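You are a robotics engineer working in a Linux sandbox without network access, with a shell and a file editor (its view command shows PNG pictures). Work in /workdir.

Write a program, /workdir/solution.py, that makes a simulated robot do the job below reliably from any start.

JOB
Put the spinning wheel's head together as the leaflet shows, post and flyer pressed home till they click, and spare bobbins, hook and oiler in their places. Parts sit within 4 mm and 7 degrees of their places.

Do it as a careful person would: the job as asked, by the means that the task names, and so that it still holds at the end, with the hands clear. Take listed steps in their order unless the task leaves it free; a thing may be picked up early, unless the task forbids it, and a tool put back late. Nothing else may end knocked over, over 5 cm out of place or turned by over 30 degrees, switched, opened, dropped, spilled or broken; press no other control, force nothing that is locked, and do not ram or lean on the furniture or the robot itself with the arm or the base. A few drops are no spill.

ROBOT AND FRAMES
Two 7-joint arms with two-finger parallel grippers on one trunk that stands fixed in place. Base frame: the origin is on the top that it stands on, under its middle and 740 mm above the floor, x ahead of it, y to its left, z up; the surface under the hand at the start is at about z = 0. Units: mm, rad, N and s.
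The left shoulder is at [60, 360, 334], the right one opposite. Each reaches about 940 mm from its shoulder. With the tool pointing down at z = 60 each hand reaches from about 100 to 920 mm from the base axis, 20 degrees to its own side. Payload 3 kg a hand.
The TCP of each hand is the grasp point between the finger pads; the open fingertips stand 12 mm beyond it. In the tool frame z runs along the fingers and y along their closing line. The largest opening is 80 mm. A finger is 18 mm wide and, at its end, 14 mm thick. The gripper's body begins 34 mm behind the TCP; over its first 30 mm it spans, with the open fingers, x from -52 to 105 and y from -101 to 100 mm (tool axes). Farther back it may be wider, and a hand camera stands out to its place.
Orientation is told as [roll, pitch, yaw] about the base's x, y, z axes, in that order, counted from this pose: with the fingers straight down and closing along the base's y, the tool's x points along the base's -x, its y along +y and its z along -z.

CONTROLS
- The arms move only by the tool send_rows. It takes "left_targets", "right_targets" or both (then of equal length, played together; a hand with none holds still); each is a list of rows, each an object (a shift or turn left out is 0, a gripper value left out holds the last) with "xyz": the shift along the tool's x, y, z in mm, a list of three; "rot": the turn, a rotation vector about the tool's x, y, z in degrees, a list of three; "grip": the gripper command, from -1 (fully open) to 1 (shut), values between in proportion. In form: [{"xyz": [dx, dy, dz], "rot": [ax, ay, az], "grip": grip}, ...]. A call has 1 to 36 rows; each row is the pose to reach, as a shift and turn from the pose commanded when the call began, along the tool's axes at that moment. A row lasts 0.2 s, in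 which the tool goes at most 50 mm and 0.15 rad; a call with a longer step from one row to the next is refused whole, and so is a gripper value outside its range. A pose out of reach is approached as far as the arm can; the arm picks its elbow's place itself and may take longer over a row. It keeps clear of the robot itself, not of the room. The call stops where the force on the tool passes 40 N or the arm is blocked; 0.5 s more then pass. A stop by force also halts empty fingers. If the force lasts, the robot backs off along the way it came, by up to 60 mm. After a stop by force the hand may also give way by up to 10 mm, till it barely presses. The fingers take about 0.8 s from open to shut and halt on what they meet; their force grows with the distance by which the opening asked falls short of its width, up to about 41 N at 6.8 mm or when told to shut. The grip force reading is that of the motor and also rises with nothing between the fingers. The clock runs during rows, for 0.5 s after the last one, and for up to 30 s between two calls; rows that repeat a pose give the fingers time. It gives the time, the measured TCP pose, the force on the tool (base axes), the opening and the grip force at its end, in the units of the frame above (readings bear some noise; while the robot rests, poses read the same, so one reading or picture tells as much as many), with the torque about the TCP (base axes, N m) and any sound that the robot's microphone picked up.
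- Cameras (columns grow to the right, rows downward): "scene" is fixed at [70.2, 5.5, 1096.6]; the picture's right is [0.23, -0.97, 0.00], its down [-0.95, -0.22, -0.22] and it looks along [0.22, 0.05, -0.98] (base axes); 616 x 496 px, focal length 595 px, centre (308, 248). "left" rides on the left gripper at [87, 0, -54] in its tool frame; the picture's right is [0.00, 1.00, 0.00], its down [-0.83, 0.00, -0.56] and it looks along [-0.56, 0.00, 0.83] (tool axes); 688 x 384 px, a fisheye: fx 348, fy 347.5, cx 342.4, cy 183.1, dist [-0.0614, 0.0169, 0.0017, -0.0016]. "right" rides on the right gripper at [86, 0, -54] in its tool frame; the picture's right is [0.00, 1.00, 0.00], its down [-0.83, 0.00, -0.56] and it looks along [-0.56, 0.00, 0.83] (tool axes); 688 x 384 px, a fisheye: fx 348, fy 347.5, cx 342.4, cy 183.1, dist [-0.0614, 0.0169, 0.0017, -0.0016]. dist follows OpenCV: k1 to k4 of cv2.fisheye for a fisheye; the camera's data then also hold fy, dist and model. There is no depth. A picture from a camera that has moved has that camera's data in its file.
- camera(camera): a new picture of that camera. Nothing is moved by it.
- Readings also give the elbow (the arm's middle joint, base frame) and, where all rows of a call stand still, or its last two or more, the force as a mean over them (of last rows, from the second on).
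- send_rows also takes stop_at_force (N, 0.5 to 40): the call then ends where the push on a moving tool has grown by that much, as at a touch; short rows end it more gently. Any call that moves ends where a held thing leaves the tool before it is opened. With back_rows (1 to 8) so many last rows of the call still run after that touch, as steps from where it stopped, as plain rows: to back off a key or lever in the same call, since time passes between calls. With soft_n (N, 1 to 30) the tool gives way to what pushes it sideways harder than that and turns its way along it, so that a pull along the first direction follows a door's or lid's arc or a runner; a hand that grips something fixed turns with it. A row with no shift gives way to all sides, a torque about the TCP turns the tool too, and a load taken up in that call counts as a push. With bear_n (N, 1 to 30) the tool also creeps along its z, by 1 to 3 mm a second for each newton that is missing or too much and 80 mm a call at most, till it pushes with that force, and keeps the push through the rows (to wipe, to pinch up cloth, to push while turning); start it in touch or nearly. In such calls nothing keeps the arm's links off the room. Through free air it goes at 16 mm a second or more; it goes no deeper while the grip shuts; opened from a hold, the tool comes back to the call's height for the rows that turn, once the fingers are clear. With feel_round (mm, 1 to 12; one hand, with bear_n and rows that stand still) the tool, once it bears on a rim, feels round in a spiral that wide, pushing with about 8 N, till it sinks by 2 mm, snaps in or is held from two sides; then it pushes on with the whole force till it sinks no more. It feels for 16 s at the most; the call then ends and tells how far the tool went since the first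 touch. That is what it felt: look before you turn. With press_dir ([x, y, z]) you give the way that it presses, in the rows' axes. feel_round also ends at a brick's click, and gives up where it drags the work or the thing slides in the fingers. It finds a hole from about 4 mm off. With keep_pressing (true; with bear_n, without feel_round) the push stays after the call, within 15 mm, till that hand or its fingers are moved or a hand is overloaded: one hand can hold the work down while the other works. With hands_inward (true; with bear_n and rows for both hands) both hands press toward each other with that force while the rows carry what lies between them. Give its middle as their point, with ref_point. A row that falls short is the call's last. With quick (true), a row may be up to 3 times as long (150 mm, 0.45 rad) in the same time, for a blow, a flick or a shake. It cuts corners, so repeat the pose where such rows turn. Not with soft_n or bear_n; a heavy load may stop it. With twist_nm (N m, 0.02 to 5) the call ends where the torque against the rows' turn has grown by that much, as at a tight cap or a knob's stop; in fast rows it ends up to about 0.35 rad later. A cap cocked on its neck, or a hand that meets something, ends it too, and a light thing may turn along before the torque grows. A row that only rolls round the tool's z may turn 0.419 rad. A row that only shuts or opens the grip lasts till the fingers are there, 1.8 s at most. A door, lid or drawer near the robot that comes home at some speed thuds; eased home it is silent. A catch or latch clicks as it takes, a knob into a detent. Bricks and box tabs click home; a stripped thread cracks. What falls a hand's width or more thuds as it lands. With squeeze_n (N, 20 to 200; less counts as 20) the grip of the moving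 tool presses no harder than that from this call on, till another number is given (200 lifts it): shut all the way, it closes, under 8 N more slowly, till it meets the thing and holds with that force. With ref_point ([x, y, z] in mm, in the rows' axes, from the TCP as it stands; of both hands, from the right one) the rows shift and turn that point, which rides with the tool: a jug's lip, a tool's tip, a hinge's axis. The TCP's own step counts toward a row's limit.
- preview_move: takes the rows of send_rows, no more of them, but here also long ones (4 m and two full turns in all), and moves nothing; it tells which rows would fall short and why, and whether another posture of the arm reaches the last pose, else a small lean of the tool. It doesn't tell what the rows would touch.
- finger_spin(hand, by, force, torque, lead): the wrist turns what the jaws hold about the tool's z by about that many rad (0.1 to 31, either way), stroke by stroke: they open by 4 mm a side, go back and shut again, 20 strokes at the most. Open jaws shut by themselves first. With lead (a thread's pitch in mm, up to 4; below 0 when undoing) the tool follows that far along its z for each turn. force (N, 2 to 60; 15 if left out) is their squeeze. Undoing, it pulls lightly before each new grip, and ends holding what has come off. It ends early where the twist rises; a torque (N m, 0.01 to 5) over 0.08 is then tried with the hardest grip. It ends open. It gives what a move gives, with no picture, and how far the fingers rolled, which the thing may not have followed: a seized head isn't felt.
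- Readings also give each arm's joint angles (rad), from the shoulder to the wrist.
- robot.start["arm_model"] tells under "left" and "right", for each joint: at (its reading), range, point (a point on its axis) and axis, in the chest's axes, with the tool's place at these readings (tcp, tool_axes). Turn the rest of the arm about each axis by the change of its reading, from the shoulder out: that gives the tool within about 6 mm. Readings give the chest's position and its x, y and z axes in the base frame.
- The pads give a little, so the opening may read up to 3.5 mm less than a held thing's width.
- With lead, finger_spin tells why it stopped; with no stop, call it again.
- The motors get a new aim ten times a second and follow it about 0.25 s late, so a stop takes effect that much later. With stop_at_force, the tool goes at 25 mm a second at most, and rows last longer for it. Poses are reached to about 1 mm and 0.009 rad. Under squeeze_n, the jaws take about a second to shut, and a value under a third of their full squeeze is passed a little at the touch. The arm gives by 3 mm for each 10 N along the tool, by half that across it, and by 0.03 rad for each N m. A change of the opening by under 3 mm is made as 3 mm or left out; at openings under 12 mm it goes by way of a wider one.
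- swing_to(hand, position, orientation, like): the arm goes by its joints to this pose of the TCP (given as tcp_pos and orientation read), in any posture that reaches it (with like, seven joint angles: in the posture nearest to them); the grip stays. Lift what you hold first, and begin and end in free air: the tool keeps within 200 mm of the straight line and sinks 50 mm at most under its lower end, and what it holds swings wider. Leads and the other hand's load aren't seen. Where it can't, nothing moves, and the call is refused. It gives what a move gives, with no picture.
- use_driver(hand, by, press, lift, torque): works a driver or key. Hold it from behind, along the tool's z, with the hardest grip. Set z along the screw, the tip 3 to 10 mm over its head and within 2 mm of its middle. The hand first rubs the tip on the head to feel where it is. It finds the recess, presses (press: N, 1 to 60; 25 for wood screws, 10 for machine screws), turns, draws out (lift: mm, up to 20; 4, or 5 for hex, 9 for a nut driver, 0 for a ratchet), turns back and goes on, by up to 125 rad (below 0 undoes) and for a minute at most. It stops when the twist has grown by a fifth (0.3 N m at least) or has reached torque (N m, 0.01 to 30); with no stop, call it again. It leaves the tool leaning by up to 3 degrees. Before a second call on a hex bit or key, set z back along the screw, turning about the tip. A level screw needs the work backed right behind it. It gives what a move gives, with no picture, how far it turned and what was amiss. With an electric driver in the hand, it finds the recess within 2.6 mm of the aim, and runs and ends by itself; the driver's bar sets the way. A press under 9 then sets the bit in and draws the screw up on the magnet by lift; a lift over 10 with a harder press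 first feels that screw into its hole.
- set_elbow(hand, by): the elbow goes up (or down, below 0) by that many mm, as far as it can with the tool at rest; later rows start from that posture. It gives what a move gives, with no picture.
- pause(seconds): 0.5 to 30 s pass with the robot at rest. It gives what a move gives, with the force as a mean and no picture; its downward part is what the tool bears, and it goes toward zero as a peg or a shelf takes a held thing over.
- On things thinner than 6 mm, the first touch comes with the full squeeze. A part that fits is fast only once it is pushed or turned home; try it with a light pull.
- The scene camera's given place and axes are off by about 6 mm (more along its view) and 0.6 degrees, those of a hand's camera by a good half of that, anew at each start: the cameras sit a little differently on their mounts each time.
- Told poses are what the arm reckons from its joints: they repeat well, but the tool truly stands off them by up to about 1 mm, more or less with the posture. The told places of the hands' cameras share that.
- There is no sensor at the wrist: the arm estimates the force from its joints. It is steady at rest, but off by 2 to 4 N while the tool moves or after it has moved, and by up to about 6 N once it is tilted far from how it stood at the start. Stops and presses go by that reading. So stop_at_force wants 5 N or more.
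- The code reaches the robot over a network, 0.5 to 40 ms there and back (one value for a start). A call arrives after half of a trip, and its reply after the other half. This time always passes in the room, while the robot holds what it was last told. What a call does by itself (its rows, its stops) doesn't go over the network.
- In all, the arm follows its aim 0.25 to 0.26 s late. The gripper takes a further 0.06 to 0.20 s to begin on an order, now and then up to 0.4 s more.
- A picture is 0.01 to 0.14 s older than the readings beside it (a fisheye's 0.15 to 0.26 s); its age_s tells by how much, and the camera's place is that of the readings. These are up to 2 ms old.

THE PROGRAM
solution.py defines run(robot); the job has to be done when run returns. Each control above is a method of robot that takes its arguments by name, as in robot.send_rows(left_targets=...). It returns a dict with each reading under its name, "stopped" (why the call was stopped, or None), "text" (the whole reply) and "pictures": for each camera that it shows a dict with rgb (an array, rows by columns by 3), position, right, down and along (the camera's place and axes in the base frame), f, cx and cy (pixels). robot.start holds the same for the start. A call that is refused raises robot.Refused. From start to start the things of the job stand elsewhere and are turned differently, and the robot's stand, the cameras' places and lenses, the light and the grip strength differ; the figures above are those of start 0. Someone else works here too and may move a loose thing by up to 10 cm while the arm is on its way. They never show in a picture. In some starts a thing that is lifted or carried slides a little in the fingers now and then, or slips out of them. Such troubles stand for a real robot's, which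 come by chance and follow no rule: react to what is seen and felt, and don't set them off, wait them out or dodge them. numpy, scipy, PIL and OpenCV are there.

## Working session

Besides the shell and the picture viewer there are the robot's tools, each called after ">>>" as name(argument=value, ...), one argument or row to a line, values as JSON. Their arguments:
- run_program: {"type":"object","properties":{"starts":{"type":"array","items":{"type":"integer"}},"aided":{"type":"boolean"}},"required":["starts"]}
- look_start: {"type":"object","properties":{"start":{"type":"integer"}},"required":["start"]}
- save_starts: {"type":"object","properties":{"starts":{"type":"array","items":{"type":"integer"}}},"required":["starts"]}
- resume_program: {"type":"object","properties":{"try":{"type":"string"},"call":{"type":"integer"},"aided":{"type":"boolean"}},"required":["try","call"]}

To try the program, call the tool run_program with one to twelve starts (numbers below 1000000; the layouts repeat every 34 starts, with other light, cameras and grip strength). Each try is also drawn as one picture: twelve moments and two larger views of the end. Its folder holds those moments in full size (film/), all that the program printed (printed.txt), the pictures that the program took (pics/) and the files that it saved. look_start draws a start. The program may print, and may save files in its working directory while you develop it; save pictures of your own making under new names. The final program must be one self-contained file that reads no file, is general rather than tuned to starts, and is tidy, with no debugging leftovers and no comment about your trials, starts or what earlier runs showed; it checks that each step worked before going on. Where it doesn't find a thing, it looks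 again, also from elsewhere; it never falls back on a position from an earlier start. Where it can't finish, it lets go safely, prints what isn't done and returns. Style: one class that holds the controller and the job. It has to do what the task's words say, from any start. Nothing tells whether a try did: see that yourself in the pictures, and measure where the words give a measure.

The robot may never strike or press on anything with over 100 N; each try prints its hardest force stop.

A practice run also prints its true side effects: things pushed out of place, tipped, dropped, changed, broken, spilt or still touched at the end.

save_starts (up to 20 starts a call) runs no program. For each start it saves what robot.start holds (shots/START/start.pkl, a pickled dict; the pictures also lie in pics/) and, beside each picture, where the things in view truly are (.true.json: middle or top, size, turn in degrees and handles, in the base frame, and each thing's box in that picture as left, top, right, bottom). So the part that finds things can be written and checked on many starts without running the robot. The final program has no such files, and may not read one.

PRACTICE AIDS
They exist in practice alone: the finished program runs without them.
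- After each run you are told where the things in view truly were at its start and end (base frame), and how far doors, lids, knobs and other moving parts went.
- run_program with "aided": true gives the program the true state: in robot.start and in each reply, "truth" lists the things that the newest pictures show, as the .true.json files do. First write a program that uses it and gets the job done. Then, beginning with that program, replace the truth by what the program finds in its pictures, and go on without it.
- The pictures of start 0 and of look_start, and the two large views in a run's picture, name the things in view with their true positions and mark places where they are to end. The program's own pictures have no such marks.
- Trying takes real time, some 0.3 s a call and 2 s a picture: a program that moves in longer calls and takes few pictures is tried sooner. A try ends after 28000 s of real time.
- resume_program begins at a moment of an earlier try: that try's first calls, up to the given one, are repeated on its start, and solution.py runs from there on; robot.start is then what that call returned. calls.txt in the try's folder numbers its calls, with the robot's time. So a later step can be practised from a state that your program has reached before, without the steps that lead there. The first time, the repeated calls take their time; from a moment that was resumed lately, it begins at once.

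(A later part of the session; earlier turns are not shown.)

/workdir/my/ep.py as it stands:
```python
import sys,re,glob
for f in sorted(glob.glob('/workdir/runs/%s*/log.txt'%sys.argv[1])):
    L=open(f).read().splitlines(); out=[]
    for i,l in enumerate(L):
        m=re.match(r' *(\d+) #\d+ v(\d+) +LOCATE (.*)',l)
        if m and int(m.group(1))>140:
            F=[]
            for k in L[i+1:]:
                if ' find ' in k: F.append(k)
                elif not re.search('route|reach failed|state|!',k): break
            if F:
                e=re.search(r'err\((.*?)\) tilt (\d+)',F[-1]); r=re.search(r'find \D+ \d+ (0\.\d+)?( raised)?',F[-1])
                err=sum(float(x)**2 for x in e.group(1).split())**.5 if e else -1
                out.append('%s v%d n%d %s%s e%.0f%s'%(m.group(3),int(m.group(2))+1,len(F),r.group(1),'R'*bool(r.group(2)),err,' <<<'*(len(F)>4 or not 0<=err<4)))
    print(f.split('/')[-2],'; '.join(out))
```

>>> run_program(
  starts=[301,304,307,310,313,316,319,322,325,328],
  aided=true,
)

```text
start 301: the program ran to its end; ended at 1253 s after 509 calls; force stops 0; side effects: sh full0 is still touched; picture: runs/037_start301/film.png
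truly, at the start (base frame, mm): spinning head base middle [217.0, -48.0, 15.0], turned 51.0 degrees; whorl spindle middle [264.0, 244.0, 47.0], turned -12.0 degrees; leather washer middle [250.0, -306.0, 25.0], turned -165.0 degrees; empty bobbin middle [276.0, -400.0, 46.0], turned -165.0 degrees; tension knob middle [377.0, 435.0, 20.0], turned 52.0 degrees; blue threading hook middle [334.0, 320.0, 61.0], turned -90.0 degrees; yellow oiler middle [166.0, 242.0, 40.0], turned -174.0 degrees; steel bobbin pin middle [409.0, 170.0, 65.0], turned -90.0 degrees; red wool bobbin middle [356.0, -438.0, 63.0], turned -75.0 degrees; steel bobbin pin middle [409.0, 245.0, 65.0], turned -90.0 degrees; green wool bobbin middle [429.0, -419.0, 63.0], turned -75.0 degrees; bearing post middle [522.0, 205.0, 18.0], turned -67.0 degrees; wooden flyer middle [353.0, -328.0, 38.0], turned 104.0 degrees; bobbin board middle [336.0, -371.0, 18.0], turned -75.0 degrees; red chime candle middle [359.0, -610.0, 51.0], turned -90.0 degrees; red chime candle middle [359.0, -670.0, 51.0], turned -90.0 degrees
truly, at the end (base frame, mm): spinning head base middle [259.0, -42.0, 15.0], turned 72.0 degrees; whorl spindle middle [292.0, -72.0, 124.0], turned 163.0 degrees; leather washer middle [285.0, -91.0, 124.0], turned 163.0 degrees; empty bobbin middle [299.0, -48.0, 123.0], turned -100.0 degrees; tension knob middle [279.0, -111.0, 160.0], turned 46.0 degrees; blue threading hook middle [334.0, 320.0, 61.0], turned -90.0 degrees; yellow oiler middle [166.0, 242.0, 40.0], turned -174.0 degrees; steel bobbin pin middle [248.0, 72.0, 65.0], turned -42.0 degrees; red wool bobbin middle [237.0, -16.0, 337.0], turned 61.0 degrees; steel bobbin pin middle [224.0, -5.0, 65.0], turned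 -123.0 degrees; green wool bobbin middle [429.0, -419.0, 63.0], turned -75.0 degrees; bearing post middle [279.0, -111.0, 82.0], turned 73.0 degrees; wooden flyer middle [307.0, -24.0, 123.0], turned -83.0 degrees
280 Setback with the spindle: the spindle slipped out of the fingers.
519 Setback with the washer: there is no clear way there.
582 Setback with the washer: there is no clear way there.
634 Setback with the washer: the washer had moved.
751 Setback with the empty bobbin: the empty bobbin slipped out of the fingers.
999 Setback with the knob: the knob slipped out of the fingers.
1158 Setback with the outer pin: the outer pin slipped out of the fingers.
real 3502 cpu 583 {'swing_to': (231, 798), 'camera': (90, 170), 'send_rows': (188, 537)} 344628 kB
TIME UP red bobbin

start 304: the program ran to its end; ended at 1110 s after 296 calls; force stops 1, the hardest at 40 N; side effects: none; picture: runs/037_start304/film.png
truly, at the start (base frame, mm): spinning head base middle [257.0, 48.0, 15.0], turned -162.0 degrees; whorl spindle middle [256.0, 311.0, 47.0], turned -10.0 degrees; leather washer middle [173.0, -245.0, 25.0], turned -151.0 degrees; empty bobbin middle [221.0, -330.0, 46.0], turned -151.0 degrees; tension knob middle [527.0, 372.0, 20.0], turned -141.0 degrees; blue threading hook middle [324.0, 389.0, 61.0], turned -88.0 degrees; yellow oiler middle [163.0, 246.0, 40.0], turned 125.0 degrees; steel bobbin pin middle [403.0, 241.0, 65.0], turned -88.0 degrees; red wool bobbin middle [308.0, -348.0, 63.0], turned -61.0 degrees; steel bobbin pin middle [401.0, 316.0, 65.0], turned -88.0 degrees; green wool bobbin middle [374.0, -312.0, 63.0], turned -61.0 degrees; bearing post middle [374.0, 492.0, 18.0], turned -169.0 degrees; wooden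 flyer middle [279.0, -242.0, 38.0], turned 118.0 degrees; spinning head leaflet middle [617.0, -1.0, 133.0], turned -87.0 degrees; spindle parts board middle [323.0, 314.0, 25.0], turned -88.0 degrees
truly, at the end (base frame, mm): spinning head base middle [257.0, 48.0, 15.0], turned -162.0 degrees; whorl spindle middle [255.0, 311.0, 47.0], turned 1.0 degrees; leather washer middle [173.0, -245.0, 25.0], turned -151.0 degrees; empty bobbin middle [221.0, -330.0, 46.0], turned -151.0 degrees; tension knob middle [566.0, 288.0, 11.0], turned -155.0 degrees; blue threading hook middle [324.0, 389.0, 61.0], turned -88.0 degrees; yellow oiler middle [169.0, 279.0, 12.0], turned -170.0 degrees; steel bobbin pin middle [171.0, -28.0, 65.0], turned -102.0 degrees; red wool bobbin middle [308.0, -348.0, 63.0], turned -61.0 degrees; steel bobbin pin middle [408.0, 328.0, 24.0], turned -41.0 degrees; green wool bobbin middle [170.0, -28.0, 73.0], turned -147.0 degrees; bearing post middle [536.0, 383.0, 18.0], turned 19.0 degrees; wooden flyer middle [279.0, -242.0, 38.0], turned 118.0 degrees; spindle parts board middle [323.0, 314.0, 25.0], turned -88.0 degrees
203 Setback with the post: the post slipped out of the fingers.
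596 Setback with the post: the post is not to be found.
596 Setback with the post: dev: given up.
596 Setback with the post: dev: given up.
596 Setback with the post: dev: given up.
596 Setback with the post: dev: given up.
596 Setback with the post: dev: given up.
596 Setback with the post: dev: given up.
596 Setback with the post: dev: given up.
596 Setback with the post: dev: given up.
FAILED post
640 Setback with the inner pin: the inner pin slipped out of the fingers.
707 Setback with the inner pin: the fingers met something beside the inner pin.
748 Setback with the inner pin: the fingers met something beside the inner pin.
913 Setback with the inner pin: no hand can take the inner pin.
913 Setback with the inner pin: no hand can take the inner pin.
913 Setback with the inner pin: no hand can take the inner pin.
913 Setback with the inner pin: dev: given up.
913 Setback with the inner pin: dev: given up.
913 Setback with the inner pin: dev: given up.
913 Setback with the inner pin: dev: given up.
FAILED inner pin
1033 Setback with the oiler: the oiler slipped out of the fingers.
real 3556 cpu 782 {'swing_to': (156, 660), 'camera': (77, 152), 'send_rows': (63, 203)} 528256 kB
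TIME UP oiler

start 307: the simulator could not run this start; take another

start 310: the program ran to its end; ended at 1344 s after 550 calls; force stops 0; side effects: sh oil is still touched; picture: runs/037_start310/film.png
truly, at the start (base frame, mm): spinning head base middle [307.0, 447.0, 15.0], turned -84.0 degrees; whorl spindle middle [264.0, 734.0, 47.0], turned -9.0 degrees; leather washer middle [185.0, 250.0, 25.0], turned 176.0 degrees; empty bobbin middle [179.0, 153.0, 46.0], turned 176.0 degrees; tension knob middle [435.0, 592.0, 20.0], turned 74.0 degrees; blue threading hook middle [330.0, 814.0, 61.0], turned -87.0 degrees; yellow oiler middle [171.0, 704.0, 40.0], turned 43.0 degrees; steel bobbin pin middle [412.0, 667.0, 65.0], turned -87.0 degrees; red wool bobbin middle [243.0, 90.0, 63.0], turned -94.0 degrees; steel bobbin pin middle [408.0, 742.0, 65.0], turned -87.0 degrees; green wool bobbin middle [318.0, 85.0, 63.0], turned -94.0 degrees; bearing post middle [428.0, 933.0, 18.0], turned -164.0 degrees; wooden flyer middle [276.0, 195.0, 38.0], turned 83.0 degrees; red chime candle middle [359.0, -110.0, 51.0], turned -90.0 degrees; spindle parts board middle [331.0, 739.0, 25.0], turned -87.0 degrees; red chime candle middle [359.0, -170.0, 51.0], turned -90.0 degrees
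truly, at the end (base frame, mm): spinning head base middle [348.0, 441.0, 15.0], turned -73.0 degrees; whorl spindle middle [304.0, 446.0, 124.0], turned -164.0 degrees; empty bobbin middle [311.0, 424.0, 123.0], turned 19.0 degrees; tension knob middle [292.0, 487.0, 160.0], turned 100.0 degrees; blue threading hook middle [330.0, 813.0, 61.0], turned -87.0 degrees; yellow oiler middle [357.0, 564.0, 74.0], turned 20.0 degrees; steel bobbin pin middle [422.0, 353.0, 65.0], turned -134.0 degrees; red wool bobbin middle [398.0, 431.0, 73.0], turned -62.0 degrees; steel bobbin pin middle [398.0, 430.0, 65.0], turned -144.0 degrees; green wool bobbin middle [422.0, 354.0, 73.0], turned -58.0 degrees; bearing post middle [292.0, 487.0, 82.0], turned -73.0 degrees; wooden flyer middle [318.0, 398.0, 123.0], turned 113.0 degrees; spindle parts board middle [331.0, 738.0, 25.0], turned -87.0 degrees; spinning head leaflet middle [623.0, 511.0, 133.0], turned -87.0 degrees; bobbin board middle [245.0, 162.0, 18.0], turned -94.0 degrees
231 Setback with the post: the post slipped out of the fingers.
507 Setback with the washer: the washer slipped out of the fingers.
775 Setback with the flyer: the flyer slipped out of the fingers.
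974 Setback with the inner pin: the inner pin slipped out of the fingers.
1102 Setback with the red bobbin: the red bobbin slipped out of the fingers.
1139 Setback with the red bobbin: the red bobbin slipped out of the fingers.
1282 Setback with the oiler: the oiler slipped out of the fingers.
real 3510 cpu 550 {'swing_to': (199, 698), 'camera': (108, 209), 'send_rows': (243, 676)} 373384 kB
TIME UP oiler

start 313: the program ran to its end; ended at 1204 s after 457 calls; force stops 0; side effects: sh bobbin on the floor; picture: runs/037_start313/film.png
truly, at the start (base frame, mm): spinning head base middle [288.0, -52.0, 15.0], turned -111.0 degrees; whorl spindle middle [264.0, 244.0, 47.0], turned -12.0 degrees; leather washer middle [245.0, -308.0, 25.0], turned -167.0 degrees; empty bobbin middle [268.0, -403.0, 46.0], turned -167.0 degrees; tension knob middle [506.0, 210.0, 20.0], turned 104.0 degrees; blue threading hook middle [334.0, 320.0, 61.0], turned -90.0 degrees; yellow oiler middle [82.0, 143.0, 40.0], turned -169.0 degrees; steel bobbin pin middle [409.0, 170.0, 65.0], turned -90.0 degrees; red wool bobbin middle [347.0, -444.0, 63.0], turned -77.0 degrees; steel bobbin pin middle [409.0, 245.0, 65.0], turned -90.0 degrees; green wool bobbin middle [420.0, -427.0, 63.0], turned -77.0 degrees; bearing post middle [312.0, 426.0, 18.0], turned -8.0 degrees; wooden flyer middle [348.0, -334.0, 38.0], turned 102.0 degrees; spinning head leaflet middle [622.0, -57.0, 133.0], turned -90.0 degrees; bobbin board middle [329.0, -376.0, 18.0], turned -77.0 degrees; red chime candle middle [359.0, -610.0, 51.0], turned -90.0 degrees
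truly, at the end (base frame, mm): spinning head base middle [288.0, -52.0, 15.0], turned -111.0 degrees; whorl spindle middle [257.0, -22.0, 125.0], turned 159.0 degrees; leather washer middle [263.0, -6.0, 124.0], turned -21.0 degrees; empty bobbin middle [-1148.0, -231.0, -714.0], turned 91.0 degrees; tension knob middle [272.0, 18.0, 160.0], turned 100.0 degrees; blue threading hook middle [284.0, -20.0, 37.0], turned -88.0 degrees; yellow oiler middle [371.0, 39.0, 46.0], turned 155.0 degrees; steel bobbin pin middle [508.0, 50.0, 4.0], turned 170.0 degrees; red wool bobbin middle [322.0, -92.0, 73.0], turned -36.0 degrees; steel bobbin pin middle [322.0, -92.0, 65.0], turned -82.0 degrees; green wool bobbin middle [420.0, -427.0, 63.0], turned -77.0 degrees; bearing post middle [272.0, 18.0, 82.0], turned -111.0 degrees; wooden flyer middle [348.0, -334.0, 38.0], turned 102.0 degrees; spinning head leaflet middle [622.0, -57.0, 133.0], turned -90.0 degrees; spindle parts board middle [331.0, 245.0, 25.0], turned -90.0 degrees; bobbin board middle [329.0, -376.0, 18.0], turned -77.0 degrees
322 Setback with the spindle: the spindle slipped out of the fingers.
588 Setback with the empty bobbin: the empty bobbin slipped out of the fingers.
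773 Setback with the empty bobbin: the empty bobbin is not to be found.
773 Setback with the empty bobbin: dev: given up.
773 Setback with the empty bobbin: dev: given up.
773 Setback with the empty bobbin: dev: given up.
773 Setback with the empty bobbin: dev: given up.
773 Setback with the empty bobbin: dev: given up.
773 Setback with the empty bobbin: dev: given up.
773 Setback with the empty bobbin: dev: given up.
773 Setback with the empty bobbin: dev: given up.
FAILED empty bobbin
819 Setback with the knob: the knob slipped out of the fingers.
962 Setback with the outer pin: the outer pin slipped out of the fingers.
1008 Setback with the outer pin: no hand can take the outer pin.
1008 Setback with the outer pin: no hand can take the outer pin.
1008 Setback with the outer pin: no hand can take the outer pin.
1008 Setback with the outer pin: no hand can take the outer pin.
1008 Setback with the outer pin: no hand can take the outer pin.
1008 Setback with the outer pin: dev: given up.
1008 Setback with the outer pin: dev: given up.
1008 Setback with the outer pin: dev: given up.
1008 Setback with the outer pin: dev: given up.
FAILED outer pin
1130 Setback with the hook: the hook slipped out of the fingers.
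real 3503 cpu 624 {'swing_to': (207, 670), 'camera': (89, 179), 'send_rows': (161, 481)} 420864 kB
TIME UP hook

start 316: the program ran to its end; ended at 1132 s after 491 calls; force stops 0; side effects: none; picture: runs/037_start316/film.png
truly, at the start (base frame, mm): spinning head base middle [228.0, 10.0, 15.0], turned -103.0 degrees; whorl spindle middle [264.0, 294.0, 47.0], turned -12.0 degrees; leather washer middle [258.0, -227.0, 25.0], turned -170.0 degrees; empty bobbin middle [277.0, -323.0, 46.0], turned -170.0 degrees; tension knob middle [466.0, 455.0, 20.0], turned 55.0 degrees; blue threading hook middle [334.0, 370.0, 61.0], turned -90.0 degrees; yellow oiler middle [514.0, 378.0, 40.0], turned -72.0 degrees; steel bobbin pin middle [409.0, 220.0, 65.0], turned -90.0 degrees; red wool bobbin middle [354.0, -367.0, 63.0], turned -80.0 degrees; steel bobbin pin middle [409.0, 295.0, 65.0], turned -90.0 degrees; green wool bobbin middle [428.0, -354.0, 63.0], turned -80.0 degrees; bearing post middle [422.0, 76.0, 18.0], turned 119.0 degrees; wooden flyer middle [359.0, -258.0, 38.0], turned 97.0 degrees; spinning head leaflet middle [612.0, -115.0, 133.0], turned -91.0 degrees; spindle parts board middle [331.0, 295.0, 25.0], turned -90.0 degrees; bobbin board middle [339.0, -299.0, 18.0], turned -80.0 degrees
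truly, at the end (base frame, mm): spinning head base middle [226.0, 4.0, 15.0], turned -103.0 degrees; whorl spindle middle [190.0, 30.0, 124.0], turned -8.0 degrees; leather washer middle [195.0, 51.0, 124.0], turned 165.0 degrees; empty bobbin middle [185.0, 7.0, 123.0], turned 167.0 degrees; tension knob middle [200.0, 71.0, 160.0], turned 7.0 degrees; blue threading hook middle [282.0, 52.0, 61.0], turned -117.0 degrees; yellow oiler middle [295.0, 105.0, 46.0], turned -66.0 degrees; steel bobbin pin middle [247.0, -109.0, 65.0], turned -73.0 degrees; red wool bobbin middle [354.0, -368.0, 63.0], turned -80.0 degrees; steel bobbin pin middle [562.0, 286.0, 4.0], turned 136.0 degrees; green wool bobbin middle [246.0, -109.0, 73.0], turned 82.0 degrees; bearing post middle [200.0, 71.0, 82.0], turned 77.0 degrees; wooden flyer middle [179.0, -19.0, 123.0], turned 30.0 degrees; bobbin board middle [339.0, -299.0, 18.0], turned -80.0 degrees; spinning head leaflet middle [612.0, -115.0, 133.0], turned -91.0 degrees
182 Setback with the post: the post slipped out of the fingers.
378 Setback with the washer: the washer slipped out of the fingers.
579 Setback with the flyer: the flyer slipped out of the fingers.
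788 Setback with the inner pin: the inner pin slipped out of the fingers.
823 Setback with the inner pin: the inner pin slipped out of the fingers.
865 Setback with the inner pin: no hand can take the inner pin.
865 Setback with the inner pin: no hand can take the inner pin.
865 Setback with the inner pin: no hand can take the inner pin.
865 Setback with the inner pin: no hand can take the inner pin.
865 Setback with the inner pin: dev: given up.
865 Setback with the inner pin: dev: given up.
865 Setback with the inner pin: dev: given up.
865 Setback with the inner pin: dev: given up.
FAILED inner pin
1005 Setback with the oiler: the oiler slipped out of the fingers.
1126 Not done: inner pin, red bobbin.
SCORE ['spin (-0.2 -0.9 -2.0)', 'wash (0.7 -0.8 -2.0)', 'empt (0.8 -0.6 -3.0)', 'flye (1.0 -0.6 -3.0)', 'inne (80.4 0.9 0.0)', 'red  (308.7 163.4 -9.5)'] base moved 6 t 1132
real 3243 cpu 507 {'swing_to': (182, 632), 'camera': (102, 202), 'send_rows': (207, 603)} 347352 kB

start 319: the program ran to its end; ended at 948 s after 202 calls; force stops 0; side effects: none; picture: runs/037_start319/film.png
truly, at the start (base frame, mm): spinning head base middle [256.0, -108.0, 15.0], turned -83.0 degrees; whorl spindle middle [188.0, 222.0, 47.0], turned 2.0 degrees; leather washer middle [259.0, -339.0, 25.0], turned -180.0 degrees; empty bobbin middle [261.0, -437.0, 46.0], turned -180.0 degrees; tension knob middle [418.0, 104.0, 20.0], turned -63.0 degrees; blue threading hook middle [237.0, 313.0, 61.0], turned -76.0 degrees; yellow oiler middle [516.0, 210.0, 40.0], turned 17.0 degrees; steel bobbin pin middle [347.0, 186.0, 65.0], turned -76.0 degrees; red wool bobbin middle [329.0, -494.0, 63.0], turned -90.0 degrees; steel bobbin pin middle [328.0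, 258.0, 65.0], turned -76.0 degrees; green wool bobbin middle [404.0, -494.0, 63.0], turned -90.0 degrees; bearing post middle [394.0, -18.0, 18.0], turned -91.0 degrees; wooden flyer middle [354.0, -387.0, 38.0], turned 87.0 degrees; spinning head leaflet middle [557.0, -112.0, 133.0], turned -91.0 degrees; bobbin board middle [326.0, -424.0, 18.0], turned -90.0 degrees; spindle parts board middle [253.0, 240.0, 25.0], turned -76.0 degrees
truly, at the end (base frame, mm): spinning head base middle [256.0, -108.0, 15.0], turned -83.0 degrees; whorl spindle middle [188.0, 222.0, 47.0], turned 2.0 degrees; leather washer middle [259.0, -339.0, 25.0], turned -180.0 degrees; empty bobbin middle [261.0, -437.0, 46.0], turned -180.0 degrees; tension knob middle [508.0, 194.0, 11.0], turned -84.0 degrees; blue threading hook middle [237.0, 313.0, 61.0], turned -76.0 degrees; yellow oiler middle [517.0, 211.0, 40.0], turned 16.0 degrees; steel bobbin pin middle [347.0, 186.0, 65.0], turned -76.0 degrees; red wool bobbin middle [329.0, -494.0, 63.0], turned -90.0 degrees; steel bobbin pin middle [328.0, 258.0, 65.0], turned -76.0 degrees; green wool bobbin middle [404.0, -494.0, 63.0], turned -90.0 degrees; bearing post middle [420.0, 73.0, 20.0], turned 23.0 degrees; wooden flyer middle [354.0, -387.0, 38.0], turned 87.0 degrees; spinning head leaflet middle [557.0, -112.0, 133.0], turned -91.0 degrees; red chime candle middle [309.0, -780.0, 51.0], turned -90.0 degrees; red chime candle middle [309.0, -840.0, 51.0], turned -90.0 degrees
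206 Setback with the post: the post slipped out of the fingers.
real 3581 cpu 861 {'swing_to': (134, 663), 'camera': (58, 120), 'send_rows': (10, 49)} 530524 kB
TIME UP post

start 322: the program ran to its end; ended at 1257 s after 532 calls; force stops 0; side effects: sh oil is still touched; picture: runs/037_start322/film.png
truly, at the start (base frame, mm): spinning head base middle [243.0, -45.0, 15.0], turned 124.0 degrees; whorl spindle middle [252.0, 250.0, 47.0], turned -13.0 degrees; empty bobbin middle [284.0, -419.0, 46.0], turned -153.0 degrees; tension knob middle [419.0, -117.0, 20.0], turned 173.0 degrees; blue threading hook middle [324.0, 325.0, 61.0], turned -91.0 degrees; yellow oiler middle [360.0, 393.0, 40.0], turned -175.0 degrees; steel bobbin pin middle [395.0, 173.0, 65.0], turned -91.0 degrees; red wool bobbin middle [371.0, -439.0, 63.0], turned -63.0 degrees; steel bobbin pin middle [397.0, 248.0, 65.0], turned -91.0 degrees; green wool bobbin middle [437.0, -405.0, 63.0], turned -63.0 degrees; bearing post middle [507.0, 407.0, 18.0], turned -58.0 degrees; wooden flyer middle [344.0, -333.0, 38.0], turned 117.0 degrees; spinning head leaflet middle [610.0, -62.0, 133.0], turned -86.0 degrees; spindle parts board middle [320.0, 250.0, 25.0], turned -91.0 degrees; bobbin board middle [337.0, -378.0, 18.0], turned -63.0 degrees
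truly, at the end (base frame, mm): spinning head base middle [281.0, -37.0, 15.0], turned 103.0 degrees; whorl spindle middle [324.0, -45.0, 124.0], turned 9.0 degrees; empty bobbin middle [317.0, -19.0, 123.0], turned 13.0 degrees; tension knob middle [334.0, -85.0, 160.0], turned -150.0 degrees; blue threading hook middle [324.0, 324.0, 61.0], turned -91.0 degrees; yellow oiler middle [265.0, -157.0, 98.0], turned 97.0 degrees; steel bobbin pin middle [213.0, 55.0, 65.0], turned 28.0 degrees; red wool bobbin middle [231.0, -23.0, 73.0], turned -84.0 degrees; steel bobbin pin middle [232.0, -23.0, 65.0], turned -30.0 degrees; green wool bobbin middle [213.0, 56.0, 73.0], turned -48.0 degrees; bearing post middle [334.0, -86.0, 82.0], turned -76.0 degrees; wooden flyer middle [312.0, 3.0, 123.0], turned 13.0 degrees; bobbin board middle [337.0, -378.0, 18.0], turned -63.0 degrees; spinning head leaflet middle [610.0, -62.0, 133.0], turned -86.0 degrees; spindle parts board middle [319.0, 250.0, 25.0], turned -91.0 degrees
180 Setback with the post: the post slipped out of the fingers.
442 Setback with the washer: the washer slipped out of the fingers.
656 Setback with the flyer: the flyer slipped out of the fingers.
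866 Setback with the inner pin: the inner pin slipped out of the fingers.
1017 Setback with the red bobbin: the red bobbin slipped out of the fingers.
1175 Setback with the oiler: the oiler slipped out of the fingers.
real 3502 cpu 542 {'swing_to': (187, 690), 'camera': (114, 227), 'send_rows': (231, 663)} 361420 kB
TIME UP oiler

start 325: the program ran to its end; ended at 1374 s after 591 calls; force stops 0; side effects: sh hook is still touched; picture: runs/037_start325/film.png
truly, at the start (base frame, mm): spinning head base middle [305.0, 236.0, 15.0], turned -88.0 degrees; whorl spindle middle [292.0, 545.0, 47.0], turned -9.0 degrees; leather washer middle [180.0, 31.0, 25.0], turned 172.0 degrees; empty bobbin middle [168.0, -66.0, 46.0], turned 172.0 degrees; tension knob middle [459.0, 407.0, 20.0], turned 88.0 degrees; blue threading hook middle [358.0, 625.0, 61.0], turned -87.0 degrees; yellow oiler middle [425.0, 328.0, 40.0], turned -77.0 degrees; steel bobbin pin middle [441.0, 480.0, 65.0], turned -87.0 degrees; red wool bobbin middle [228.0, -132.0, 63.0], turned -98.0 degrees; steel bobbin pin middle [437.0, 555.0, 65.0], turned -87.0 degrees; green wool bobbin middle [302.0, -142.0, 63.0], turned -98.0 degrees; bearing post middle [128.0, 596.0, 18.0], turned 88.0 degrees; wooden flyer middle [267.0, -30.0, 38.0], turned 79.0 degrees; spinning head leaflet middle [556.0, 112.0, 133.0], turned -89.0 degrees; spindle parts board middle [360.0, 550.0, 25.0], turned -87.0 degrees; bobbin board middle [235.0, -63.0, 18.0], turned -98.0 degrees
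truly, at the end (base frame, mm): spinning head base middle [305.0, 232.0, 15.0], turned -88.0 degrees; whorl spindle middle [264.0, 248.0, 124.0], turned -178.0 degrees; empty bobbin middle [265.0, 224.0, 123.0], turned -177.0 degrees; tension knob middle [262.0, 290.0, 160.0], turned 30.0 degrees; blue threading hook middle [346.0, 292.0, 250.0], turned -112.0 degrees; yellow oiler middle [345.0, 348.0, 46.0], turned 81.0 degrees; steel bobbin pin middle [354.0, 129.0, 65.0], turned 10.0 degrees; red wool bobbin middle [352.0, 209.0, 73.0], turned -103.0 degrees; green wool bobbin middle [354.0, 129.0, 73.0], turned 15.0 degrees; bearing post middle [263.0, 290.0, 82.0], turned -88.0 degrees; wooden flyer middle [266.0, 198.0, 123.0], turned 89.0 degrees; spinning head leaflet middle [556.0, 112.0, 133.0], turned -89.0 degrees; spindle parts board middle [359.0, 550.0, 25.0], turned -86.0 degrees; brass vane wheel middle [374.0, -970.0, 65.0], turned -90.0 degrees; steel bell bracket middle [259.0, -850.0, 39.0], turned -90.0 degrees; chime parts board middle [336.0, -915.0, 46.0], turned -90.0 degrees
285 Setback with the spindle: the spindle slipped out of the fingers.
573 Setback with the empty bobbin: the empty bobbin slipped out of the fingers.
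816 Setback with the knob: the knob slipped out of the fingers.
936 Setback with the outer pin: the outer pin slipped out of the fingers.
1098 Setback with the green bobbin: the green bobbin slipped out of the fingers.
1250 Setback with the hook: the hook slipped out of the fingers.
1308 Setback with the hook: the hook had moved.
1352 Setback with the hook: the fingers did not close on the hook.
real 3500 cpu 536 {'swing_to': (228, 742), 'camera': (116, 221), 'send_rows': (247, 693)} 393860 kB
TIME UP hook

start 328: the program ran to its end; ended at 1122 s after 372 calls; force stops 0; side effects: none; picture: runs/037_start328/film.png
truly, at the start (base frame, mm): spinning head base middle [317.0, -149.0, 15.0], turned 91.0 degrees; whorl spindle middle [243.0, 129.0, 47.0], turned -11.0 degrees; leather washer middle [299.0, -387.0, 25.0], turned 179.0 degrees; empty bobbin middle [299.0, -484.0, 46.0], turned 179.0 degrees; tension knob middle [471.0, 253.0, 20.0], turned 94.0 degrees; blue threading hook middle [312.0, 205.0, 61.0], turned -89.0 degrees; yellow oiler middle [132.0, 204.0, 40.0], turned -15.0 degrees; steel bobbin pin middle [389.0, 56.0, 65.0], turned -89.0 degrees; red wool bobbin middle [366.0, -543.0, 63.0], turned -91.0 degrees; steel bobbin pin middle [388.0, 131.0, 65.0], turned -89.0 degrees; green wool bobbin middle [441.0, -544.0, 63.0], turned -91.0 degrees; bearing post middle [141.0, -118.0, 18.0], turned 46.0 degrees; wooden flyer middle [393.0, -436.0, 38.0], turned 86.0 degrees; spinning head leaflet middle [597.0, -194.0, 133.0], turned -91.0 degrees; bobbin board middle [365.0, -473.0, 18.0], turned -91.0 degrees; red chime candle middle [359.0, -710.0, 51.0], turned -90.0 degrees
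truly, at the end (base frame, mm): spinning head base middle [317.0, -148.0, 15.0], turned 91.0 degrees; whorl spindle middle [357.0, -165.0, 124.0], turned -178.0 degrees; empty bobbin middle [357.0, -142.0, 123.0], turned -176.0 degrees; tension knob middle [471.0, 253.0, 20.0], turned 94.0 degrees; blue threading hook middle [312.0, 205.0, 61.0], turned -89.0 degrees; yellow oiler middle [132.0, 204.0, 40.0], turned -15.0 degrees; steel bobbin pin middle [389.0, 56.0, 65.0], turned -89.0 degrees; red wool bobbin middle [580.0, 179.0, 43.0], turned -165.0 degrees; steel bobbin pin middle [388.0, 131.0, 65.0], turned -89.0 degrees; green wool bobbin middle [441.0, -544.0, 63.0], turned -91.0 degrees; bearing post middle [358.0, -207.0, 82.0], turned 91.0 degrees; wooden flyer middle [412.0, -197.0, 30.0], turned -179.0 degrees; spinning head leaflet middle [597.0, -194.0, 133.0], turned -91.0 degrees; bobbin board middle [365.0, -472.0, 18.0], turned -91.0 degrees; red chime candle middle [359.0, -770.0, 51.0], turned -90.0 degrees; red chime candle middle [359.0, -830.0, 51.0], turned -90.0 degrees
229 Setback with the post: the post had moved.
480 Setback with the post: the post slipped out of the fingers.
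775 Setback with the washer: the washer slipped out of the fingers.
1037 Setback with the flyer: the flyer slipped out of the fingers.
real 3548 cpu 687 {'swing_to': (166, 628), 'camera': (78, 139), 'send_rows': (128, 443)} 399636 kB
TIME UP flyer
```

```bash
cd /workdir; ls; ls runs | tail -15; cd my; wc -l src/*; python3 ep.py 037 | head -120
```

```text
my
pics
runs
shots
solution.py
start0
036_start281
036_start284
036_start287
036_start290
036_start296
037_start301
037_start304
037_start307
037_start310
037_start313
037_start316
037_start319
037_start322
037_start325
037_start328
   205 src/1_geom.py
   245 src/2_models.py
   253 src/3_vision.py
   188 src/4_arm.py
   330 src/5_job.py
   131 src/6_see.py
   345 src/6_tfind.py
   185 src/7_handle.py
   555 src/8_do.py
  2437 total
037_start301 oiler v16 n2 0.50 e2; spindle v23 n3 0.36R e2; washer v42 n2 0.48 e2; empty bobbin v53 n3 0.34R e1; knob v71 n3 0.40 e0; outer pin v82 n3 0.38R e3
037_start304 oiler v16 n2 0.50 e3; post v18 n17 0.13R e321 <<<; inner pin v50 n3 0.36R e4 <<<; inner pin v54 n3 0.36R e2; inner pin v58 n2 0.49 e170 <<<; inner pin v60 n3 0.42 e257 <<<; inner pin v63 n3 0.37 e346 <<<; oiler v73 n4 0.21 e0
037_start307 oiler v16 n2 0.46 e2; spindle v22 n3 0.45 e1; spindle v29 n3 0.35R e2
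037_start310 knob v16 n3 0.50 e0; oiler v18 n2 0.47 e1; post v20 n3 0.40R e1; washer v42 n2 0.59 e1; flyer v62 n3 0.34R e2; inner pin v77 n3 0.33R e4; red bobbin v88 n2 0.43 e1; red bobbin v91 n3 0.46 e1; oiler v102 n3 0.40R e1
037_start313 oiler v16 n2 0.49 e2; spindle v24 n2 0.55 e2; empty bobbin v45 n3 None e-1 <<<; knob v65 n2 0.50 e1; outer pin v75 n4 0.35 e344 <<<; hook v86 n3 0.58R e3
037_start316 oiler v16 n2 0.44 e2; post v18 n2 0.50 e1; washer v40 n3 0.46R e1; flyer v58 n3 0.40R e1; inner pin v73 n3 0.37R e2; inner pin v77 n4 0.42 e222 <<<; oiler v90 n3 0.45R e1
037_start319 oiler v16 n2 0.47 e1; post v18 n20 0.17 e491 <<<; post v54 n4 0.21R e192 <<<
037_start322 oiler v16 n2 0.51 e1; post v18 n3 0.38 e1; washer v50 n3 0.51R e1; flyer v69 n3 0.40R e1; inner pin v88 n3 0.34R e1; red bobbin v99 n3 0.49R e1; oiler v110 n3 0.45R e2
037_start325 knob v15 n3 0.40 e1; oiler v17 n2 0.46 e1; spindle v25 n3 0.36R e1; empty bobbin v52 n3 0.39R e1; knob v72 n2 0.56 e1; outer pin v82 n3 0.33R e3; green bobbin v93 n3 0.48 e1; hook v104 n3 0.34R e11 <<<; hook v108 n3 0.34R e12 <<<; hook v112 n3 0.37R e11 <<<
037_start328 oiler v16 n2 0.49 e0; post v18 n2 0.48 e1; post v20 n3 0.40 e0; post v23 n2 0.44 e1; post v28 n3 0.35R e1; washer v55 n3 0.45R e1; flyer v75 n3 0.35R e1
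```

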